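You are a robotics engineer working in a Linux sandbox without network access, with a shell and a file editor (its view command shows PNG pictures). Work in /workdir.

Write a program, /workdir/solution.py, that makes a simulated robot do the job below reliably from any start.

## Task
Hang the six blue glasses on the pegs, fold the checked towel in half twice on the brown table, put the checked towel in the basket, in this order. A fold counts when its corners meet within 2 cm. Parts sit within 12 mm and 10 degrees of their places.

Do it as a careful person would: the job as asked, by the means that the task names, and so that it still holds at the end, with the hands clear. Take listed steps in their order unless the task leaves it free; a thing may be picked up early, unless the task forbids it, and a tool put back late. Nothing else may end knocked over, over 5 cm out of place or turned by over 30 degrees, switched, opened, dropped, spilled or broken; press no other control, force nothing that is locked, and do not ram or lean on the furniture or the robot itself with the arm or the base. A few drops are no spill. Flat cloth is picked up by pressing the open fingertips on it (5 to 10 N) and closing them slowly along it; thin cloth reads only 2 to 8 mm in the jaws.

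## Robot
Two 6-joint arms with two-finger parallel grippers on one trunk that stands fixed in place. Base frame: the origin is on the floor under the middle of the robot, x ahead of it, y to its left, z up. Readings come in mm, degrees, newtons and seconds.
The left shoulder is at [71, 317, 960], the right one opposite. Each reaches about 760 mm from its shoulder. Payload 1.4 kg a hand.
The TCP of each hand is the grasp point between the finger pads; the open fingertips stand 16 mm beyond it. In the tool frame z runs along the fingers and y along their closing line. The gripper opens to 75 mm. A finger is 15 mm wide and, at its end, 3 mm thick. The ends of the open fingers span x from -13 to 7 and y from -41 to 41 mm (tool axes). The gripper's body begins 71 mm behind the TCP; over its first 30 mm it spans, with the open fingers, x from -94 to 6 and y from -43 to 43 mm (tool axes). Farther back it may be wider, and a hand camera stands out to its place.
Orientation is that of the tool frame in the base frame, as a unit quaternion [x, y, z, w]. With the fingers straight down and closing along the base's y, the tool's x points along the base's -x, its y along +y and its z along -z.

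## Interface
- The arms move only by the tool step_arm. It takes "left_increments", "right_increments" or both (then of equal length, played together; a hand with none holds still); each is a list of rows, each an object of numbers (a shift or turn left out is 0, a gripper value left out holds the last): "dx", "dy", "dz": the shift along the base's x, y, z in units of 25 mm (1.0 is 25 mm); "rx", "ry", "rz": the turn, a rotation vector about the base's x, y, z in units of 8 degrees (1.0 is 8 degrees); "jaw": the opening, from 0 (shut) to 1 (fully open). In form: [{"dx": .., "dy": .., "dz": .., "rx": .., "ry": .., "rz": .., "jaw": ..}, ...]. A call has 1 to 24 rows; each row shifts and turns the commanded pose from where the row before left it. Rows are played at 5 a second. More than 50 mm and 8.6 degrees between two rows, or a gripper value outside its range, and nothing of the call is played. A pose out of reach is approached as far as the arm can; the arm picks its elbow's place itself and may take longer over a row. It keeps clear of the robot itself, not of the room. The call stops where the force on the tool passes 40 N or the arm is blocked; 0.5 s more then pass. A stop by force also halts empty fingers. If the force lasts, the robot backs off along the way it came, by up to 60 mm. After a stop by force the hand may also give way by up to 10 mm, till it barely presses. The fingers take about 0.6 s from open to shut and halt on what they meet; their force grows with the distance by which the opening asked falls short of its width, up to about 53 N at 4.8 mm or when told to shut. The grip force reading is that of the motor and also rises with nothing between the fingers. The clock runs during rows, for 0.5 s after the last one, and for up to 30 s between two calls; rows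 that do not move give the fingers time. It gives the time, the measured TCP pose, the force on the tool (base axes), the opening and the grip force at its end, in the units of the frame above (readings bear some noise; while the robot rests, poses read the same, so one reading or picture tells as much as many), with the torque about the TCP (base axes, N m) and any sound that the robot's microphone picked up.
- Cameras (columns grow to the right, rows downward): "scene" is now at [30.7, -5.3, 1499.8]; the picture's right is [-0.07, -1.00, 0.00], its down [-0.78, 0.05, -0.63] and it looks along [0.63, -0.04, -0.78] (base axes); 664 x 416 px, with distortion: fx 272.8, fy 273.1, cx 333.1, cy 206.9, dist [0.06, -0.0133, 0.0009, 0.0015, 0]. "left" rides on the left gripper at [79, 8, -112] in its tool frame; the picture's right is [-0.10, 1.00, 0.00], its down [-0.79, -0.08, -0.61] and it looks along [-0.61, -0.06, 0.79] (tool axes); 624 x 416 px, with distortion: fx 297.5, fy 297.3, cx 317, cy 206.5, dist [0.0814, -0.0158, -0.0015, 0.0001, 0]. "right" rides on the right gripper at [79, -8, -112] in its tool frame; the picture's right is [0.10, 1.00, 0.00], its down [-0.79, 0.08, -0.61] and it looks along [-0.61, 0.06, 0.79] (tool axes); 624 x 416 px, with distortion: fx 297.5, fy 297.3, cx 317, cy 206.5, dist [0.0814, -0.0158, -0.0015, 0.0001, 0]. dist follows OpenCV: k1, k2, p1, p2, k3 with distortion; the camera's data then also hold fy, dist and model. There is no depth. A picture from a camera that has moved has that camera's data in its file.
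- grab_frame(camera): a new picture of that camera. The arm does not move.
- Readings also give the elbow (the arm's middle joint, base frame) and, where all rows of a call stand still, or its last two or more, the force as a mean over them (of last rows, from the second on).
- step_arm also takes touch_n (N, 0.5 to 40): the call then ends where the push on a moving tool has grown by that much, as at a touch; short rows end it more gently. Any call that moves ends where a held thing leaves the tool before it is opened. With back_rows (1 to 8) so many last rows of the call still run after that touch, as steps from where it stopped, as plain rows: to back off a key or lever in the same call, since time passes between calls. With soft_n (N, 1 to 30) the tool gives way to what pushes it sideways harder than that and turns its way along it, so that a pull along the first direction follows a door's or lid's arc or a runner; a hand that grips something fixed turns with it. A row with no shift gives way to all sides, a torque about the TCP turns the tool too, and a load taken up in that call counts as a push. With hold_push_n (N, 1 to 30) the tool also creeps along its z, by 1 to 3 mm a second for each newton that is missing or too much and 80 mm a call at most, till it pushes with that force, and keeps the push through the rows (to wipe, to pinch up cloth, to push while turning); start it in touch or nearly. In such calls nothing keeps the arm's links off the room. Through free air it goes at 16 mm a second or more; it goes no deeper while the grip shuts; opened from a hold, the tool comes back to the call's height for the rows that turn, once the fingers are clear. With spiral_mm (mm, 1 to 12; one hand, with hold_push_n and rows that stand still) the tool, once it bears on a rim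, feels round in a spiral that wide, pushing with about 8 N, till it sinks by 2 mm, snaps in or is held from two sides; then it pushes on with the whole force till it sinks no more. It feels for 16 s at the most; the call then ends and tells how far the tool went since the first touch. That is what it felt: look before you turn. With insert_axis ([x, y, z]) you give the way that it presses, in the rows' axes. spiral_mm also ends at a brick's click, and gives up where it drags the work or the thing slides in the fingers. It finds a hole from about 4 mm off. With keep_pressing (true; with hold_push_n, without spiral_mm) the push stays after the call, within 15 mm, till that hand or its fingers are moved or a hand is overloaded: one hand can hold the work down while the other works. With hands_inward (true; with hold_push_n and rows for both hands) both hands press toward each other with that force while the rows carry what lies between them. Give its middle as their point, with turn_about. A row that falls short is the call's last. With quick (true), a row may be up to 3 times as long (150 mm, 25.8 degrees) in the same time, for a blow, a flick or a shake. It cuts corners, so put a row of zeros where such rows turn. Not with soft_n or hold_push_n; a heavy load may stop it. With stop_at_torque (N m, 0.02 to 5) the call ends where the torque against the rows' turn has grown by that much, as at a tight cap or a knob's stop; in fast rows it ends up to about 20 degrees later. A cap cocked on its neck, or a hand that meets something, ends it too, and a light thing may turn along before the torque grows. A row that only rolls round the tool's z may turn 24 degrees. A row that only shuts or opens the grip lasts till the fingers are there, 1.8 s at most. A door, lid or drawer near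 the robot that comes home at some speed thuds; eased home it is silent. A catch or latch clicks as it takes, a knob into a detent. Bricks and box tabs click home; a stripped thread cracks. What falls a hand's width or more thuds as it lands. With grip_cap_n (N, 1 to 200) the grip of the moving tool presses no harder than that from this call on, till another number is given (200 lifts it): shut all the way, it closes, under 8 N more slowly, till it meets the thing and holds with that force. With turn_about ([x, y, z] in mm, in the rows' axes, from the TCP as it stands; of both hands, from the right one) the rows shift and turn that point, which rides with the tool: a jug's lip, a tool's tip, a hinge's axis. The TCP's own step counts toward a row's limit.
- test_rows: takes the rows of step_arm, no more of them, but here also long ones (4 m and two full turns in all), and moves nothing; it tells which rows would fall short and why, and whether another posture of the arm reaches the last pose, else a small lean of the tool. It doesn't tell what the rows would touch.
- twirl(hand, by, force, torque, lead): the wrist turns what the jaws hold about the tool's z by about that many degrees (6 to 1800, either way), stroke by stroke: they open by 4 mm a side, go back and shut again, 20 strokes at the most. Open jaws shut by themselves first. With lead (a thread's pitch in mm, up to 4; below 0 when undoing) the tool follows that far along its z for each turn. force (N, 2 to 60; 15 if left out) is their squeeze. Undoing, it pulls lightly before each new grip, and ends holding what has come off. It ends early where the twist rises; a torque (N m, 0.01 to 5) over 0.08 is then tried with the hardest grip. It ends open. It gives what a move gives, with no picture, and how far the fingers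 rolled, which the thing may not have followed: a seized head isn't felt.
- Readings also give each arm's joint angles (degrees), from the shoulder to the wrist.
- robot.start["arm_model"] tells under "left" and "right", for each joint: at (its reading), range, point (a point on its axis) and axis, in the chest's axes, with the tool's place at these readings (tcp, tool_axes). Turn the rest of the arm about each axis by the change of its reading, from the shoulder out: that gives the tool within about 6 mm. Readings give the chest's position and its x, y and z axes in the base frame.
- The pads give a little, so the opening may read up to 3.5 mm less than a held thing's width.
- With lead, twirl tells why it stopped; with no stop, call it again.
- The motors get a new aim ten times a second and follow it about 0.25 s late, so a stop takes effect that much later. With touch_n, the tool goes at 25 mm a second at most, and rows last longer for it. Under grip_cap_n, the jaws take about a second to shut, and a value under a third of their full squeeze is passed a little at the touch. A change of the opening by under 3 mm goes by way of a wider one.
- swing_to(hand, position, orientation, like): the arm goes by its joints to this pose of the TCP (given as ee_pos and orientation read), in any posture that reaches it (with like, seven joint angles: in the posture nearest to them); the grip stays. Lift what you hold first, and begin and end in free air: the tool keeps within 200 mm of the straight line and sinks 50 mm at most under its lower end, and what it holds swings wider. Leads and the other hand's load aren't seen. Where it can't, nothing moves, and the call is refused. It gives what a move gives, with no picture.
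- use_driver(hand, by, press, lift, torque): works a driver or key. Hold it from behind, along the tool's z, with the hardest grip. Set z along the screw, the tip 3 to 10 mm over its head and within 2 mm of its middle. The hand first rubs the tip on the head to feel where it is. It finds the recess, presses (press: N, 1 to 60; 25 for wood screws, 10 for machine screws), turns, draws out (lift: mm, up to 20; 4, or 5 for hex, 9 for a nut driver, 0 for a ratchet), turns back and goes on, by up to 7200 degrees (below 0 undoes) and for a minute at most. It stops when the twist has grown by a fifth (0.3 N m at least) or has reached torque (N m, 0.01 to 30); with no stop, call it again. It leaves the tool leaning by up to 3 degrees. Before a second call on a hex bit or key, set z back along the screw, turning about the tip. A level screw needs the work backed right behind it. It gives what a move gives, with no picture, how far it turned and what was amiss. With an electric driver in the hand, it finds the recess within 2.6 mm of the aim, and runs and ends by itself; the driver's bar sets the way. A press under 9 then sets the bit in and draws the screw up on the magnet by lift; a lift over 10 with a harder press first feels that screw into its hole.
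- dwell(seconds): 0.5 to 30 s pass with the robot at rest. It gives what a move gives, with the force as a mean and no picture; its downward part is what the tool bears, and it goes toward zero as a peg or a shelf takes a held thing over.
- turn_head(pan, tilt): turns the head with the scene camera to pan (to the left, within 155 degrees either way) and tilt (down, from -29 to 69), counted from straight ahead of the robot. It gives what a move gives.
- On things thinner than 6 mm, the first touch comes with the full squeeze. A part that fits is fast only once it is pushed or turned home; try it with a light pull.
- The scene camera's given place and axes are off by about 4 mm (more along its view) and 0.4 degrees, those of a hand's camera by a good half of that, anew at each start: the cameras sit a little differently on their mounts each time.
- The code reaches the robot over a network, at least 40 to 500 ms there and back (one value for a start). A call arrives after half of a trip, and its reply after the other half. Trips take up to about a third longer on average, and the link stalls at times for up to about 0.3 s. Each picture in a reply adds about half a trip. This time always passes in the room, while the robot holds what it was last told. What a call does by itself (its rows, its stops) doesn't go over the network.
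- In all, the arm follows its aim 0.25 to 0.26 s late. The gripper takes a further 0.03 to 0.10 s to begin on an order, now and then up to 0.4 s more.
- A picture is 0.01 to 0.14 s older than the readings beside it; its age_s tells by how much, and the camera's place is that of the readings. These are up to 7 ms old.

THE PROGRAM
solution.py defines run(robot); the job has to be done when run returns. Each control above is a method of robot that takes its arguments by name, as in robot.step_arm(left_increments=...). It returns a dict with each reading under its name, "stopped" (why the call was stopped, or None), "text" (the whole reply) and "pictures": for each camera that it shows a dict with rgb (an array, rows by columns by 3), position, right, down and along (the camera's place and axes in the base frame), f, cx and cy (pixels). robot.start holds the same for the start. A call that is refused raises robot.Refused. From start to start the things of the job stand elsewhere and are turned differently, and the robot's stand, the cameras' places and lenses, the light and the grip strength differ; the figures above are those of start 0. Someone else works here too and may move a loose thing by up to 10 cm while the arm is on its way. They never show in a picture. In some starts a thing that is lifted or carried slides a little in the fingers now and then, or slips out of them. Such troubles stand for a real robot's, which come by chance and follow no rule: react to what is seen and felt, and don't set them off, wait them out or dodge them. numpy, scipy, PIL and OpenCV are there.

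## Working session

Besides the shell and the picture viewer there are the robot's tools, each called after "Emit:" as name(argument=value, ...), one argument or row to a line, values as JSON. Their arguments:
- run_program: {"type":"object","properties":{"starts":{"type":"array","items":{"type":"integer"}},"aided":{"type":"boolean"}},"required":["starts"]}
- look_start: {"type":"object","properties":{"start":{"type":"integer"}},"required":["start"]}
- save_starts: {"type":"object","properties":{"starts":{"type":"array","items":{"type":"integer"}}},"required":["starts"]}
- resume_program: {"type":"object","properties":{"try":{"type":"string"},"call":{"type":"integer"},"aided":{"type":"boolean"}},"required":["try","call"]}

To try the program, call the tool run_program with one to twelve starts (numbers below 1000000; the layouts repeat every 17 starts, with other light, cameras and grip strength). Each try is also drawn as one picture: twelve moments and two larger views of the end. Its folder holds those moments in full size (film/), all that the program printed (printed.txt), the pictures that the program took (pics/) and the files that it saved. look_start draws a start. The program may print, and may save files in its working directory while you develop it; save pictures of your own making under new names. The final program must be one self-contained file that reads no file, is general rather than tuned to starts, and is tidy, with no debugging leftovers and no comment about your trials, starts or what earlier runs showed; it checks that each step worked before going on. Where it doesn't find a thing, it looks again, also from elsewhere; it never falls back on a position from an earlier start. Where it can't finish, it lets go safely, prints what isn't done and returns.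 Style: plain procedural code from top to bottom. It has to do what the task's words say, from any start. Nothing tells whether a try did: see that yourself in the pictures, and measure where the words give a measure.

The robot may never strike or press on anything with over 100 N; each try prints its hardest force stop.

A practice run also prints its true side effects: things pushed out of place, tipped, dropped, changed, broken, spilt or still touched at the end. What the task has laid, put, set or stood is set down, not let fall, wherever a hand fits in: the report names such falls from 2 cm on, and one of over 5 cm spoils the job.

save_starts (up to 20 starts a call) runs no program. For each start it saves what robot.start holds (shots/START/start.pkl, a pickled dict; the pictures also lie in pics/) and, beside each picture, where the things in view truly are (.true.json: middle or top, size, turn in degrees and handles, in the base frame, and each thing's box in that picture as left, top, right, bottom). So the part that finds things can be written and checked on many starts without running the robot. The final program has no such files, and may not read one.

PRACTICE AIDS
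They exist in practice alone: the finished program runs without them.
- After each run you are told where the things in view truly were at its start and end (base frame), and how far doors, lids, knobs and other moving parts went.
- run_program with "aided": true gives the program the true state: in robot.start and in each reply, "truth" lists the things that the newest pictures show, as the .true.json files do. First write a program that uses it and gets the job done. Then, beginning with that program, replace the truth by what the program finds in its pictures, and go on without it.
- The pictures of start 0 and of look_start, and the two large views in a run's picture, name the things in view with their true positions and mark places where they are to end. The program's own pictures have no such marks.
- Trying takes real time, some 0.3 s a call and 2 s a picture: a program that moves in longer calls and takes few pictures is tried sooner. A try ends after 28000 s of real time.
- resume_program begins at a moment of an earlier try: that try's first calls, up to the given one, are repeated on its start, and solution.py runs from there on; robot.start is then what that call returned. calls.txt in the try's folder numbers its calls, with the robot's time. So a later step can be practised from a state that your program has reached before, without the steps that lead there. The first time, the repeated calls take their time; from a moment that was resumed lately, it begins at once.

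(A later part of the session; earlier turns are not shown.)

```bash
cd /workdir/dev; cat parts/p5*.py
```

```text
# ---------------------------------------------------------------- taking hold of the towel

PRESS = 7.0                                     # newtons on the fingertips while they pinch
THICK = (0, 7, 15)                              # of the towel, folded so many times
OPENING = 40.0                                  # of the fingers before a pinch
FINGER_MIDDLE = np.array([-6.0, 0.0, 0.0])      # middle of the fingers' ends, from the fingertips


def see_towel():
    """The towel in a new picture of the scene camera, with the hands out of the way."""
    park()
    view = look("scene")
    choose_site(view)
    return towel_map(view, on_site(150, -70), 450, 1.5, THICK[bot.folds])


def finger_room(pose, opening, tray=False):
    """The gap between a hand and the hung glasses, the basket's wall, the table and, if asked, the tray."""
    posts = [(*foot[:2], 28, PLATE + 95) for foot in pegs(bot.stands[-1])]
    posts += [(x, y, 3, z) for x, y, z in rim(bot.basket, BASKET, TABLE + BASKET[2])]
    posts += [(x, y, 4, z) for x, y, z in rim(bot.tray, TRAY, TABLE + TRAY[2]) if tray]
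    return hand_gap(pose, opening, posts)


def finger_pose(point, z, R):
    return at(point, z) - R @ FINGER_MIDDLE * (1, 1, 0), R


def backed(pose):
    return pose[0] - 90 * pose[1][:, 2], pose[1]


def can_pinch(hand, point, R, opening):
    pose = finger_pose(point, TABLE, R)
    return reaches(hand, pose) and reaches(hand, backed(pose)) and finger_room(pose, opening) > 0


def pinch_ways(hand, point, closing, opening=OPENING, askew=90):
    """Ways to pinch at point, as (cost, axes); the jaws should close along the given line."""
    ways = []
    for angle in range(0, 360, 15):
        azimuth = heading(closing) - 90 + angle
        yaw = wrap(azimuth - bearing(hand, point))
        if abs(yaw) > 112 or abs(wrap(angle, 180)) > askew:
            continue
        for tilts in ((0, 5, 10, 15, -8, -15), (22, 30), (38, 45, 50)):
            tilt = next((tilt for tilt in tilts if can_pinch(hand, point, tool(azimuth, tilt), opening)), None)
            if tilt is not None:
                cost = (wrap(angle, 180) / 50) ** 2 + (tilt / 45) ** 2 + (yaw / 130) ** 2
                ways.append((cost, tool(azimuth, tilt)))
    return sorted(ways, key=lambda way: way[0])


def pairs_of_poses(points, ways):
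    """Poses of both hands at their points that keep the arms clear of each other, cheapest first."""
    for two in sorted(itertools.product(*ways.values()), key=lambda two: two[0][0] + two[1][0])[:150]:
        poses = {hand: finger_pose(points[hand], TABLE, R) for hand, (_, R) in zip(ways, two)}
        if clearance(poses) > 22 and clearance({hand: backed(pose) for hand, pose in poses.items()}) > 20:
            yield poses


def move_through(*stages, **options):
    travel({hand: [stage[hand] for stage in stages] for hand in stages[0]}, **options)


def lifted(poses, by):
    return {hand: raised(pose, by) for hand, pose in poses.items()}


def aims(hands):
    return {hand: bot.arm[hand].aim for hand in hands}


def come_over(poses, jaws, rest=0):
    routes = {}
    for hand, pose in poses.items():
        p, R = backed(pose)
        routes[hand] = [leaned(hand, at(p, 890), R) if bot.arm[hand].aim[0][2] > 920 else (p, R), (p, R)]
    travel(routes, step=44, jaws=jaws, rest=rest)


def hover_over(poses, opening=OPENING, half=130):
    """Bring the open hands over their poses on the table, and look."""
    come_over(poses, {hand: opening for hand in poses}, rest=2)
    return {hand: towel_map(look(hand), p[:2], half, 1.0, THICK[bot.folds]) for hand, (p, R) in poses.items()}


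def slide_jaws(shifts, opening, press, rows=8):
    """Open or close the fingers while the hands shift along the table."""
    shares = np.r_[np.arange(1, rows + 1) / rows, 1]
    paths = {}
    for hand, (p, R) in aims(shifts).items():
        paths[hand] = [(p + at(shifts[hand], 0) * share, R @ turn([0, 0, 0.1 * (row % 2)]))
                       for row, share in enumerate(shares)]
    follow(paths, push={hand: -UP * press for hand in shifts},
           jaws={hand: np.clip(width(hand) + (opening - width(hand)) * shares, 0, FULL_JAW) for hand in shifts})


def bear_down(poses, press):
    move_through(lifted(poses, 45), lifted(poses, 16), step=20, rest=2)
    settle(poses, within=3.5, tries=1)
    move_through(poses, step=6)
    follow({hand: [pose] * 3 for hand, pose in poses.items()}, push={hand: -UP * press for hand in poses})


def pinch(poses, shifts=None, press=PRESS):
    """Press the open fingertips on the cloth, close them slowly and lift it a little."""
    bear_down(poses, press)
    slide_jaws(shifts or {hand: np.zeros(2) for hand in poses}, 0, press)
    follow({hand: [raised(pose, by) for by in (0, 0, 3, 8, 16, 24, 24)] for hand, pose in aims(poses).items()})
    dbg("PINCH", {hand: width(hand) for hand in poses})  #DBG
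    if not all(map(holds, poses)):
        raise Miss("the fingers did not catch the towel")


def holds(hand):
    return 0.5 < width(hand) < 25


def withdraw(hands):
    """Take the open fingers up off the cloth."""
    move_through(lifted(aims(hands), 36), {hand: leaned(hand, *raised(pose, 90)) for hand, pose in aims(hands).items()},
                 step=18)


def let_go(hands, opening=40):
    set_jaws({hand: opening for hand in hands}, rows=4)
    withdraw(hands)


def abreast(out, height, span, axes):
    """Poses of the hands side by side, span apart, over the site; no nearer than the arms can fold."""
    for more in (0, 20, 40, 60, 80):
        poses = {hand: leaned(hand, *finger_pose(on_site(out + more, SIDES[hand] * span / 2), TABLE + height, R))
                 for hand, R in axes.items()}
        if out + more > 40 or all(reaches(hand, pose) for hand, pose in poses.items()):
            break
    return poses


def make_room():
    """Where the towel would not fit between tray and basket, ease the empty tray aside by a finger's width or two."""
    view = look("scene")
    bot.edge = find_edge(view)
    choose_site(view)
    by, aside = min(50 - sum(bot.site.gaps), 28), toward(wrap(bot.tray[2], 180) + 90)
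    start = bot.tray[:2] - aside * (TRAY[1] + 28)
    ways = pinch_ways("left", start, toward(bot.tray[2]), 70, 0)
    if by > 12 and ways:
        pose = finger_pose(start, TABLE + 3, ways[0][1])
        dbg("PUSH TRAY", by, heading(pose[1][:, 1]) - 90)  #DBG
        come_over({"left": pose}, {"left": 70})
        go("left", raised(pose, 20), step=20, rest=1)
        go("left", pose, (pose[0] + at(aside, 0) * (by + 20), pose[1]), step=6, rest=1)
        go("left", pose, raised(pose, 40), step=15)


# ---------------------------------------------------------------- spreading the towel

RUN_UP = 75.0                   # how far a towel is dragged while it is laid out, which rolls out tucked hems
HANG, HANG_OUT = 385.0, 50.0    # how high and how far out on the site the towel hangs freely


def place_near(towel, point, across, aside):
    """Where to pinch near a point of the outline; the fingers close across the edge, or along a narrow tip."""
    place = SimpleNamespace(depth=7, on_hem=True, edge=point, inward=across, square=False)
    for tip in tips(towel):
        if dist(tip.at, point) < 14 and abs(tip.angle - 90) < 20 and tip.blunt < 10:
            place.inward, hem = sorted(tip.edges, key=lambda edge: -edge @ across)
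            if place.inward @ across > 0.8 and hem @ aside < 0:
                place.at, place.square = tip.at + 30 * place.inward + 17 * hem, tip.blunt < 6 and tip.stray < 1.2
                return place
    near = towel.mask & (np.linalg.norm(towel.grid - point, axis=2) < 55)
    inward = unit(towel.grid[near].mean(0) - point)
    angle = 360 * near.sum() * towel.cell ** 2 / (np.pi * 55 ** 2)
    place.at = point + inward * np.interp(angle, (90, 150), (34, 26))
    place.inward = across if angle > 70 and inward @ across > 0.5 else inward
    return place


def edge_pairs(towel):
    """The ends of the towel's straightest edges. The edge that trailed when it was laid is a hem, and comes first."""
    frame, line = frame_of(towel), outline(towel)[0]
    lengthwise = abs(frame.along @ bot.site.out) > 0.85 and frame.long > 315 and frame.filled > 0.83
    angles = np.arange(-180, 180, 3)
    depths = toward(bot.site.yaw + angles).T @ line.T
    merits = np.exp((depths.min(1)[:, None] - depths) / 25).sum(1)
    merits *= np.maximum(1 - ((np.abs(angles) - 90 * lengthwise) / 100) ** 2, 0.1)
    best = np.flatnonzero(merits == ndi.maximum_filter1d(merits, 17, mode="wrap"))
    smooth = line[[all(dist(point, hold) > 85 for hold in bot.bunched) for point in line]]
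    for angle in angles[best[np.argsort(-merits[best])]]:
        across, along = toward(bot.site.yaw + angle), toward(bot.site.yaw + angle + 90)
        for points in (smooth, line) if len(smooth) else (line,):
            a, b = (points[(points @ (side * along - across)).argmax()] for side in (1, -1))
            if dist(a, b) > 185:
                yield [place_near(towel, a, across, along), place_near(towel, b, across, -along)]
                break


def outer_places(towel):
    """The tips and the outermost places of the outline."""
    line = outline(towel)[0]
    found = [(tip.at, tip.inward, tip.angle < 100) for tip in tips(towel)]
    for angle in heading(frame_of(towel).along) + np.array([0, 180, 45, 135, 225, 315, 90, 270]):
        point = line[(line @ toward(angle)).argmax()]
        if all(dist(point, other[0]) > 25 for other in found):
            found.append((point, -toward(angle), False))
    return [SimpleNamespace(at=point + inward * (36 if pointed else 16), inward=inward, on_hem=False, edge=point,
                            square=False, depth=4 if pointed else -2) for point, inward, pointed in found]


def outer_pairs(towel):
    pairs = [pair for pair in itertools.combinations(outer_places(towel), 2) if dist(pair[0].at, pair[1].at) > 120]
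    return sorted(pairs, key=lambda pair: -dist(pair[0].edge, pair[1].edge))[:5]


def pinch_shifts(places, poses):
    """How the hands shift while they pinch a hem, so that the part of it between them stays put."""
    shifts = {}
    for hand, (_, R) in poses.items():
        closing, toward_other = unit(R[:2, 1]), unit(sum(place.at - places[hand].at for place in places.values()))
        shifts[hand] = closing * (closing @ toward_other) * OPENING / 2 * places[hand].on_hem
    return shifts


def plan_lift(poses, on_hem):
    """Stages that take both hands from the table to hang side by side, and the axes they carry with."""
    def feasible(stage):
        return clearance(stage) > 18 and all(reaches(hand, pose) and finger_room(pose, 0) > 6 for hand, pose in stage.items())

    a, b = (poses[hand][0] for hand in HANDS)
    span, swing = max(dist(a, b) - 8, 0 if on_hem else 185), wrap(bot.site.yaw + 90 - heading(a - b))
    start, end = (a + b) / 2, at(on_site(HANG_OUT), TABLE + HANG)
    twists = {hand: np.clip(bearing(hand, p) + wrap(heading(R[:, 1]) - 90 - bearing(hand, p)) + swing - bot.site.yaw, -90, 90)
              for hand, (p, R) in poses.items()}
    for kept, lean in itertools.product((1, 0.5, 0), (0, 14, 28)):
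        axes = {hand: turn(at(bot.site.out, 0) * -SIDES[hand] * lean) @ tool(bot.site.yaw + twists[hand] * kept, 0)
                for hand in HANDS}
        if not all(feasible(abreast(*place, span, axes)) for place in ((-RUN_UP, SHORT), (SHORT - 30, 25))):
            continue
        for rises in ((0.12, 0.35, 0.6, 0.8, 1), (0.07, 0.1, 0.2, 0.5, 1)):
            stages = []
            for share, rise in zip((0, 0.25, 0.5, 0.75, 1), rises):
                middle = start + (end - start) * (share, share, rise)
                half = at(toward(heading(a - b) + swing * share), 0) * span / 2
                stages.append({hand: leaned(hand, middle + SIDES[hand] * half, blend(poses[hand], (end, axes[hand]), share)[1])
                               for hand in HANDS})
            if all(map(feasible, stages)):
                dbg("lift: span", span, "swing", swing, "twists", np.round(list(twists.values())), "kept", kept, "lean", lean)  #DBG
                return stages, axes
    return None


def choose_pair(towel):
    """Two places to lift the towel by, the hands' poses there and the way up; None if no pair will do."""
    pairs = (list(edge_pairs(towel))[:4] if frame_of(towel).area > 0.3 else []) + outer_pairs(towel)
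    for _, pair in enumerate(pairs[bot.misses // 2:]):
        pair = sorted(pair, key=lambda place: -place.at[1])
        for places in [pair, pair[::-1]] if pair[0].at[1] - pair[1].at[1] < 90 else [pair]:
            places = dict(zip(HANDS, places))
            ways = {hand: pinch_ways(hand, place.at, place.inward)[:18] for hand, place in places.items()}
            for poses in itertools.islice(pairs_of_poses({hand: place.at for hand, place in places.items()}, ways), 4):
                shifts = pinch_shifts(places, poses)
                shut = {hand: (p + at(shifts[hand], 0), R) for hand, (p, R) in poses.items()}
                plan = clearance(shut) > 16 and plan_lift(shut, pair[0].on_hem)
                if plan:
                    dbg("chosen", _)  #DBG
                    return places, poses, plan
    return None


def choose_one(towel):
    """One place to lift the towel by, and the pose of a hand there."""
    for place in bot.dice.permutation(outer_places(towel)):
        for hand in HANDS if place.at[1] > 0 else HANDS[::-1]:
            for _, R in pinch_ways(hand, place.at, place.inward):
                return {hand: place}, {hand: finger_pose(place.at, TABLE, R)}, None
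    raise Trouble("the towel is out of reach")


def pinch_middle(towel, place, closing):
    """Where to put the fingers, near the chosen place, so that both bear on the cloth."""
    cloth = towel.mask | (towel.unknown & ((towel.grid - place.at) @ place.inward > 5))
    depth = (ndi.distance_transform_edt(cloth) - ndi.distance_transform_edt(~cloth)) * towel.cell
    middles = plan_grid(place.at, 40, 2.0).reshape(-1, 2)
    offsets = middles - place.at
    cost = np.linalg.norm(offsets, axis=1) + 0.6 * offsets @ place.inward
    for side, edge in itertools.product((-1, 1), (-5, 5)):
        fingers = middles + side * closing * (OPENING / 2 + 2) + edge * np.array([closing[1], -closing[0]])
        cost += 2 * np.maximum(place.depth - on_map(towel, depth, fingers), 0) + 2 * np.maximum(bot.edge + 14 - fingers[:, 0], 0)
    dbg("middle", place.at, middles[cost.argmin()] - place.at, "cost", cost.min())  #DBG
    if cost.min() > 90:
        raise Miss("the towel is not where it was")
    return middles[cost.argmin()]


def take_hold(places, poses):
    """Pinch the chosen places, after a look from close by."""
    for hand, towel in hover_over(poses).items():
        R = poses[hand][1]
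        poses[hand] = finger_pose(pinch_middle(towel, places[hand], unit(R[:2, 1])), TABLE, R)
        dbg("TRY", hand, "askew", wrap(heading(R[:, 1]) - heading(places[hand].inward), 180), "tilt", np.degrees(np.arccos(min(1, -R[2, 2]))))  #DBG
    pinch(poses, pinch_shifts(places, poses))


def stretch(span, axes):
    """Part the hands till the towel between them is taut. Gives their span."""
    first = span
    while span < 440 and all(map(holds, HANDS)):
        gap = dist(*(pose[0] for pose in aims(HANDS).values())) - dist(where("left")[0], where("right")[0])
        dbg("stretch", span, gap)  #DBG
        if gap > 11:
            return max(span - gap - 6, first - 10)
        span += 28
        move_through(abreast(HANG_OUT, HANG, span, axes), step=10, rest=2)
    return first


def hanging_length(span, axes):
    """Let the end of the hanging towel down on the table, and see how much of it comes to lie there."""
    out, height = HANG_OUT + 175, 210
    move_through(abreast(out, height, span, axes), step=30, rest=2)
    line = outline(towel_map(look("scene"), on_site(150), 300, 2.0))[0]
    if not len(line):
        raise Miss("the towel is not to be seen")
    length = np.clip(height + out - ((line - bot.site.hem) @ bot.site.out).min(), 150, 400)
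    dbg("LENGTH", length)  #DBG
    move_through(abreast(HANG_OUT, length + 40, span, axes), step=36)
    return length


def lay_out(length, span, axes):
    """Lay the hanging towel out away from the robot and let it go. What finds no room piles up at the far end."""
    far = min(length - 5, min(bot.edge + 410, 660) - bot.site.hem[0])
    move_through(abreast(-RUN_UP, length + 25, span, axes), step=30, rest=2)
    move_through(abreast(0.3 * length + 45, 0.7 * length, span, axes),
                 abreast(far - 25, max(60, 1.05 * length + 80 - 1.15 * far), span, axes),
                 abreast(far, 22, span, axes), step=22, rest=1)
    bot.bunched = [p[:2] for p, _ in aims(axes).values()]
    let_go(axes)


def lay_out_by_one(hand):
    """Lay the towel out from side to side, toward the hand's own side."""
    p, R = bot.arm[hand].aim
    go(hand, leaned(hand, at(p, max(p[2], 900)), R), *[
        leaned(hand, at(on_site(out, SIDES[hand] * left), TABLE + height), tool(bot.site.yaw, 0))
        for out, left, height in ((40, -40, 390), (70, -130, 350), (110, 20, 200), (120, 165, 24))], step=26, rest=1)
    let_go([hand])


def recover():
    """After a miss: lay down what a hand still holds, and clear the table."""
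    try:
        carrying = [hand for hand in HANDS if holds(hand) and where(hand)[0][2] > TABLE + 60]
        for hand in carrying[:1]:
            other = HANDS[hand == "left"]
            set_jaws({other: OPENING})
            park([other])
            lay_out_by_one(hand)
    except Miss:
        pass
    try:
        set_jaws({hand: OPENING for hand in HANDS}, rows=5)
        withdraw([hand for hand in HANDS if where(hand)[0][2] < 860] or HANDS)
    except Miss:
        pass
    park()


def spread_once(towel, by_one):
    """Lift the towel by two places, or by one, and lay it out."""
    places, poses, plan = (not by_one and choose_pair(towel)) or choose_one(towel)
    take_hold(places, poses)
    bot.bunched = []
    if not plan:
        return lay_out_by_one(*poses)
    stages, axes = plan
    move_through(*stages, step=28, rest=2)
    span = stretch(dist(*(pose[0] for pose in stages[-1].values())), axes)
    by_corners = all(place.square for place in places.values()) and span > LONG - 60
    lay_out(SHORT - 22 if by_corners else hanging_length(span, axes), span, axes)


def stroke(hand, ends, across):
    """Hold the towel down with one hand, and stroke the pleats out along its hem with the other."""
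    other = HANDS[hand == "left"]
    outward = unit(ends[hand] - ends[other])
    start = ends[hand] - outward * min(115, dist(*ends.values()) - 190) + across * 26
    spots = {hand: start, other: start - outward * 165}
    ways = {side: pinch_ways(side, spots[side], outward, 0, 15 if side == hand else 90) for side in HANDS}
    poses = next(pairs_of_poses(spots, ways), None)
    if not poses:
        return
    p, R = poses[hand]
    path = [(p + at(outward, 0) * step, R) for step in np.arange(0, dist(start, ends[hand]) + 75, 12)]
    path = list(itertools.takewhile(lambda pose: reaches(hand, pose) and finger_room(pose, 0, tray=True) > 0, path))
    dbg("STROKE", hand, start, "length", 12 * len(path), "to go", dist(start, ends[hand]))  #DBG
    if len(path) > 4:
        come_over(poses, {side: 0 for side in HANDS})
        bear_down(poses, 4.0)
        follow({hand: path, other: [poses[other]] * len(path)}, push={hand: -UP * 4.0, other: -UP * 11.0})
        withdraw(HANDS)


def smooth_hem(towel):
    """Stroke out the ends of the near hem that are not clean corners. Tells whether any was."""
    pair = next(edge_pairs(towel), None)
    if not pair or frame_of(towel).area < 0.5:
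        return False
    ends = {hand: place.edge for hand, place in zip(HANDS, pair)}
    along, length = unit(ends["left"] - ends["right"]), dist(*ends.values())
    hands = [hand for hand, place in zip(HANDS, pair) if not place.square]
    if not hands and min(abs(length - LONG), abs(length - SHORT)) > 12:
        hands = HANDS
    if along @ bot.site.left < 0.8 or length < 250:
        return False
    for hand in hands:
        stroke(hand, ends, np.array([along[1], -along[0]]))
    return bool(hands)
```

```bash
cd /workdir/dev; cat parts/p6*.py parts/p7*.py parts/z_dbg.py e16.py
```

```text
# ---------------------------------------------------------------- folding the towel

HEM_DEPTH = 17.0                # how far inside a hem the fingers pinch
HALF_WIDTH = 139.0              # of an evenly folded towel
SCOOP_OUTSIDE = 9.0             # how far outside an edge the gathering finger comes down


def open_ends(towel):
    """The ends of the towel if it lies open, with clean near corners; else None."""
    frame = frame_of(towel)
    dbg("frame", frame.long, frame.short, "area", frame.area, "filled", frame.filled, heading(frame.across))  #DBG
    if frame.area < 0.7 or abs(frame.long - LONG - 5) > 25 or frame.across[0] < 0.9:
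        return None
    try:
        ends = ends_of(towel, 195)
    except Miss:
        return None
    length = dist(ends["left"].corner, ends["right"].corner)
    dbg("open?", length, [(round(end.ear, 1), round(end.stray, 1), round(end.inward @ end.out, 2)) for end in ends.values()])  #DBG
    return ends if all(end.clean for end in ends.values()) and -12 < length - LONG < 20 else None


def lies_folded(towel, length, slack):
    """Whether the towel's outline is that of a folded one of this length."""
    frame = frame_of(towel)
    dbg("folded?", frame.long, frame.short, frame.filled)  #DBG
    return abs(frame.long - length - 4) < slack and -15 < frame.short - HALF_WIDTH - 4 < slack and frame.filled > 0.78


def on_end(end, out, inward):
    return end.corner + end.out * out + end.inward * inward


def roomiest_ways(hand, point, closing, opening):
    """The ways to put the fingers down at point that close most nearly along the given line."""
    for askew in (0, 15, 30):
        ways = pinch_ways(hand, point, closing, opening, askew)
        if ways:
            return ways
    raise Miss("there is no room for the hand")


def both_poses(spots, closing, opening):
    ways = {hand: roomiest_ways(hand, spots[hand], closing, opening) for hand in HANDS}
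    poses = next(pairs_of_poses(spots, ways), None)
    if not poses:
        raise Miss("there is no room for both hands")
    return poses


def look_at_ends(ends, depth=HALF_WIDTH):
    """Bring the cameras straight over the ends of the towel. Gives their maps, and the ends as they see them."""
    move_through({hand: leaned(hand, at(on_end(end, 42, 8), TABLE + 155), tool(heading(end.out), 0))
                  for hand, end in ends.items()}, step=44, rest=2, jaws={hand: FULL_JAW for hand in ends})
    maps = {hand: towel_map(look(hand), end.corner, 280, 1.0, THICK[bot.folds]) for hand, end in ends.items()}
    return maps, {hand: end_near(maps[hand], end, depth) for hand, end in ends.items()}


def margins(towel, end):
    """How far the stripes lie from the near edge and from the end of the outline."""
    return np.array([stripe(towel, end.corner, end.out, end.inward), stripe(towel, end.corner, end.inward, end.out)])


def fold_lengthwise(ends):
    """Lift the open towel by the middles of its ends, and lay it down doubled with the near half on top."""
    opening = dbg_pick("fold1 opening", 30, 40)  #DBG
    maps, ends = look_at_ends(ends, 195)
    bot.margins = {hand: margins(maps[hand], end) for hand, end in ends.items()}
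    dbg("margins", bot.margins, "corners", dbg_corners(ends))  #DBG
    spots = {hand: on_end(end, SHORT / 2 - 4, HEM_DEPTH) for hand, end in ends.items()}
    poses = both_poses(spots, ends["left"].out + ends["right"].out, opening)
    for hand, towel in hover_over(poses, opening, 230).items():
        end = ends[hand]
        corner = crossing(edge_line(towel, on_end(end, 0, 70), -end.out, 55), (end.corner, end.out))
        dbg("again", hand, corner - end.corner)  #DBG
        poses[hand] = finger_pose(spots[hand] + corner - end.corner, TABLE, poses[hand][1])
    pinch(poses)
    span, drop = max(dist(*spots.values()), LONG - 2 * HEM_DEPTH) - 4, (SHORT - opening) / 2
    axes = {hand: turn([0, 0, bot.site.yaw - heading(end.out)]) @ poses[hand][1] for hand, end in ends.items()}

    def carry(*places, **options):
        move_through(*[abreast(out, height, span, axes) for out, height in places], **options)

    move_through(lifted(aims(HANDS), 50), abreast(SHORT / 2, drop + 45, span, axes), step=20, rest=1)
    carry((170, drop + 15), (130, 0.55 * drop), (10, 0.55 * drop), (-10, drop + 30), (-30, drop + 15), step=20, rest=2)
    carry((70, 0.62 * drop), (150, 32), (170, 12), step=14, rest=2)
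    let_go(HANDS, 30)


def ply_offsets(maps, ends):
    """At each end, how far the top ply's corner lies from the lower one's: outward from the robot, and to the left."""
    offsets, insets = {}, {}
    for hand, end in ends.items():
        spine = edge_line(maps[hand], on_end(end, HALF_WIDTH, 45), end.out, 35)
        far = crossing(spine, (end.corner, end.out))
        top = wrap(bot.margins[hand][0] + stripe(maps[hand], far, -end.out, end.inward) - HALF_WIDTH, CHECK)
        insets[hand] = wrap(margins(maps[hand], end) - bot.margins[hand], CHECK)
        wider = dist(far, end.corner) - HALF_WIDTH
        offsets[hand] = -2 * min(top + CHECK * np.array([-1, 0, 1]), key=lambda longer: abs(abs(longer) - wider))
        dbg("ply", hand, "top", top, "wider", wider, "insets", insets[hand], "ear", end.ear, "stray", end.stray)  #DBG
    return {hand: np.array([offsets[hand], insets["right"][1] - insets["left"][1]]) for hand in HANDS}


def true_up(ends):
    """Slide the top ply of the doubled towel till its corners lie on the lower ones. Gives the ends, or None."""
    for tries in range(4):
        maps, ends = look_at_ends(ends)
        offsets = ply_offsets(maps, ends)
        worst = max(np.linalg.norm(offset) for offset in offsets.values())
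        dbg("OFFSETS", offsets, "true", dbg_offsets())  #DBG
        if worst > 50 or not all(end.clean for end in ends.values()):
            return None
        if worst < 7 + 2.5 * tries:
            return ends
        spots, shifts = {}, {}
        for hand, end in ends.items():
            out, left = offsets[hand]
            spots[hand] = on_end(end, 26 + out if out > -4 else 80, 30)
            shifts[hand] = -out * end.out + left * SIDES[hand] * end.inward * 0.7
        press = dbg_pick("nudge", 5, 8)  #DBG
        poses = both_poses(spots, ends["left"].inward, 0)
        come_over(poses, {hand: 0 for hand in HANDS})
        bear_down(poses, press)
        slide_jaws(shifts, 0, press)
        move_through(lifted(aims(HANDS), 36), step=18)
    return None


def scoop(hand, end, inset, opening):
    """Take all plies of an end: one finger pins them, the other gathers them up from outside.

    Gives the tool's axes and the end as it lay."""
    depth = opening / 2 - SCOOP_OUTSIDE
    R = roomiest_ways(hand, on_end(end, inset, depth), end.inward, opening)[0][1]
    towel = hover_over({hand: finger_pose(on_end(end, min(inset, 35), depth), TABLE, R)}, opening, 230)[hand]
    end = end_near(towel, end, HALF_WIDTH)
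    dbg("scoop", hand, "az", heading(R[:, 1]) - 90, "tilt", np.degrees(np.arccos(min(1, -R[2, 2]))), dbg_corners({hand: end}))  #DBG
    inward = unit(R[:2, 1]) * np.sign(R[:2, 1] @ end.inward)
    pose = finger_pose(on_end(end, inset, depth), TABLE, turn(np.cross(at(inward, 0), UP) * 2) @ R)
    pinch({hand: pose}, {hand: inward * opening / 2}, 10.0)
    return R, end


def carried(hand, point, height, R):
    return leaned(hand, *finger_pose(point, TABLE + height, R))


def lay_end_down(hand, point, outward, height, R, sweep=50):
    """Let go of an end that stands up between the fingers, and sweep it down flat."""
    go(hand, carried(hand, point, height + 14, R), step=12, rest=2)
    settle([hand], within=3, tries=1)
    go(hand, carried(hand, point, height, R), step=6, rest=1)
    look(hand)  #DBG
    set_jaws({hand: 22}, rows=4)
    look(hand)  #DBG
    go(hand, carried(hand, point + outward * sweep, height, R), step=6, rest=1)
    withdraw([hand])


def fold_across(ends):
    """Take the left end of the doubled towel, draw the towel clear of the basket, and lay that end on the right one."""
    opening, inset = 44.0, dbg_pick("inset", 45, 60)
    height = dbg_pick("release", 16, 24)  #DBG
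    park(["right"])
    R, source = scoop("left", ends["left"], inset, opening)
    hold = opening - SCOOP_OUTSIDE
    start, target = on_end(source, inset, hold), ends["right"]
    gap = np.linalg.norm(rim(bot.basket, BASKET, 0)[:, :2] - on_end(target, inset, 0), axis=1).min()
    pull = np.clip(max(90 - gap, -130 - target.corner[1]), 15, 130)
    while pull > 15 and finger_room(carried("left", start - source.inward * pull, 50, R), 0) < 12:
        pull -= 10
    pull = DBG.force.get("pull", pull)  #DBG
    start = start - source.inward * pull
    dbg("pull", pull, "gap", gap)  #DBG
    go("left", carried("left", start, 45, R), step=10, rest=1)
    target.corner = target.corner + target.inward * (pull + 5)
    target = look_at_ends({"right": target})[1]["right"]
    dbg("target", dbg_corners({"right": target}))  #DBG
    park(["right"])
    R = turn([0, 0, heading(target.out) - heading(source.out)]) @ R
    goal = on_end(target, inset, hold + 12)
    go("left", *[carried("left", start + (goal - start) * share, height, R)
                 for share, height in ((0.22, 75), (0.5, 125), (0.8, 85))], step=15)
    lay_end_down("left", goal, -target.inward, height, R)


# ---------------------------------------------------------------- putting the towel in the basket

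FLOOR = 4.0                     # of the basket, above the table


def check_corners(towel):
    """Look at the open end of the towel from close by."""
    maps, ends = look_at_ends({"right": ends_of(towel, HALF_WIDTH)["right"]})
    end = ends["right"]
    far = crossing(edge_line(maps["right"], on_end(end, HALF_WIDTH, 45), end.out, 35), (end.corner, end.out))
    dbg("PAD width", dist(far, end.corner), "margins", margins(maps["right"], end), "ear", end.ear, "stray", end.stray, dbg_corners(ends))  #DBG
    return end


def put_in_basket(end):
    """Take the folded towel by its open end, so that the corners stay together, and lay it in the basket."""
    opening, inset, how = 52.0, dbg_pick("basket inset", 35, 55), dbg_pick("basket", "drag", "hang")
    R, end = scoop("right", end, inset, opening)
    hold = opening - SCOOP_OUTSIDE
    start, tail = on_end(end, inset, hold), LONG / 2 - hold
    if how == "hang":
        go("right", carried("right", start + end.inward * 20, 85, R), carried("right", start + end.inward * 60, tail + 85, R), step=18, rest=1)
    else:
        go("right", carried("right", start - end.inward * 25, 60, R), step=14, rest=1)
    bot.basket = find_basket(look("scene"))
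    way, out = toward(bot.basket[2] - 90), toward(bot.basket[2])
    R = turn([0, 0, heading(-way) - heading(end.inward)]) @ R
    wall = bot.basket[:2] - way * 126 + out * (inset - HALF_WIDTH / 2)
    goal = wall + way * (tail + 22)
    if how == "hang":
        route = ((40, tail + 85), (35, tail + 25), (0.5 * tail + 20, 0.72 * tail))
    else:
        route = ((-35, 85), (40, 85), (110, 55))
    go("right", *[carried("right", wall + way * along, height, R) for along, height in route], step=16)
    look("right")  #DBG
    lay_end_down("right", goal, way, FLOOR + dbg_pick("basket release", 16, 24), R, 42)

# ---- development only
import time, pickle
np.set_printoptions(precision=1, suppress=True, linewidth=200)
DBG=SimpleNamespace(log=[],t0=time.time(),calls=0,file=None,truth={},echo=False,pics=0)
def dbg(*a):
    s=' '.join(str(np.round(x,2) if isinstance(x,float) else x) for x in a)
    if DBG.echo: print(s)
    if DBG.file: DBG.file.write(s+'\n'); DBG.file.flush()
def dbg_call(targets):
    r=bot.now
    extra=[l[:150] for l in r['text'].split('\n') if 'reach' in l or 'sound' in l or 'heard' in l or 'thud' in l or 'clear' in l]
    s=f"   [{DBG.calls}] t={r['clock']} real={time.time()-DBG.t0:.0f} {r['stopped'] or ''} {' '.join(extra)}"
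    for h in targets:
        p,R=where(h); a=bot.arm[h]
        s+=f" {h[0]}:{p} off{p-a.aim[0]} rot{turn_between(a.aim[1],R)} held{a.sent+DROOP-joints(h)} F{r[h+'_contact_force']} w{r[h+'_width']}/{r[h+'_finger_force']}"
    dbg(s)
def truth(name): return DBG.truth.get(name)
def dbg_save(name,img): cv2.imwrite(f'dbg_{DBG.calls:03d}_{name}.png',img)
class Proxy:
    def __init__(s,r):
        s.r=r; s.start=r.start; s.Refused=r.Refused; s.keep('start',{},r.start)
    def keep(s,name,kw,r):
        gl=[t for t in r.get('truth') or [] if t['name']=='blue glass']
        for t in r.get('truth') or []: DBG.truth[t['name']]=t
        if gl: DBG.truth['glasses']=gl
        rec={k:v for k,v in r.items() if k not in('pictures','text')}
        rec['pictures']={c:dict(p,rgb=cv2.imencode('.png',p['rgb'])[1]) for c,p in (r.get('pictures') or {}).items()}
        cal={h:(a.errors.copy(),a.side.copy(),a.sent.copy(),a.goal.copy()) for h,a in bot.arm.items()} if hasattr(bot,'arm') else None
        DBG.log.append(dict(call=DBG.calls,name=name,kw=kw,r=rec,cal=cal,head=getattr(bot,'head_error',None)))
    def __getattr__(s,name):
        def f(**kw):
            r=getattr(s.r,name)(**kw); DBG.calls+=1; s.keep(name,kw,r)
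            if name=='grab_frame':
                t=[t for t in r.get('truth') or [] if t['name']=='checked towel']
                dbg(f"   [{DBG.calls}] look {kw['camera']}",*([np.array(t[0]['own_corners']).astype(int).tolist(),t[0]['lies_open'],t[0]['top_z']] if t else []))
            return r
        return f
def dbg_mark(name,**extra):
    keep={k:v for k,v in vars(bot).items() if k not in('robot','views','first_scene')}
    pickle.dump((DBG.calls,keep,DBG.truth,extra),open(f'mark_{name}.pkl','wb')); dbg('MARK',name,'call',DBG.calls)
def dbg_resume(robot,run,name):
    DBG.calls,keep,DBG.truth,extra=pickle.load(open(f'/workdir/runs/{run}/mark_{name}.pkl','rb'))
    vars(bot).update(keep); bot.robot=robot; return extra
def dbg_restore(robot,run,call):
    dbg_resume(robot,run,'glasses'); DBG.calls=call
    e=[e for e in pickle.load(open(f'/workdir/runs/{run}/log.pkl','rb')) if e['call']<=call]
    bot.now=[x['r'] for x in e if 'clock' in x['r']][-1]
    for h,a in bot.arm.items():
        a.errors,a.side,a.sent,a.goal=e[-1]['cal'][h]; a.aim=forward(h,a.goal)[:2]; a.push=np.zeros(3)
_run=run
def run(robot):
    DBG.file=open('log.txt','w'); DBG.t0=time.time()
    try: _run(Proxy(robot))
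    except Exception as e:
        import traceback; dbg('CRASH',traceback.format_exc()); print('CRASH',repr(e)[:100])
    finally:
        dbg('END real',time.time()-DBG.t0); pickle.dump(DBG.log,open('log.pkl','wb'))
DBG.force={}
def dbg_pick(name,*options):
    x=DBG.force.get(name,options[bot.dice.integers(len(options))]); dbg('VARIANT',name,x); return x
def true_corners():
    t=truth('checked towel'); return np.array(t['own_corners']) if t else None
def dbg_corners(ends):
    c=true_corners()
    if c is None: return ''
    out={}
    for h,e in ends.items():
        d=(c[:,:2]-e.corner)@np.c_[e.out,e.inward]; out[h]=[np.round(x).astype(int).tolist() for x in d if np.linalg.norm(x)<60]
    return out
def dbg_offsets():
    c=true_corners()
    if c is None: return ''
    P=sorted(([0,3],[1,2]),key=lambda p:-c[p[0],1]); top=getattr(bot,'top_ply',[2,3])
    return [(c[i]-c[j])[:2].tolist() for p in P for i in p for j in p if i in top and j not in top]
def score(label):
    c=true_corners()
    if c is None: return dbg('SCORE',label,'t',bot.now['clock'])
    t=truth('checked towel'); pairs=list(itertools.combinations(c,2))
    dbg('SCORE',label,'t',bot.now['clock'],'xy',round(max(dist(a[:2],b[:2]) for a,b in pairs)),'xyz',round(max(dist(a,b) for a,b in pairs)),'rel',(c-[*c[:,:2].mean(0).round(),750]).astype(int).tolist(),'open',t['lies_open'],'top',t['top_z'])

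def run(robot):
    dbg_resume(robot,'014_start123','folded'); bot.folds=1; bot.misses=0
    DBG.force={'pull':50,'inset':60,'release':24,'basket inset':45,'basket':'drag','basket release':20}
    towel=see_towel(); lies_folded(towel,LONG,20)
    maps,ends=look_at_ends(ends_of(towel,HALF_WIDTH)); bot.margins={h:np.zeros(2) for h in HANDS}; ply_offsets(maps,ends); dbg(dbg_corners(ends))
    fold_across(ends); bot.folds=2; towel=see_towel(); score('fold2'); lies_folded(towel,LONG/2,20)
    put_in_basket(check_corners(towel)); towel=see_towel(); score('basket'); lies_folded(towel,LONG/2,20); check_corners(towel)
```

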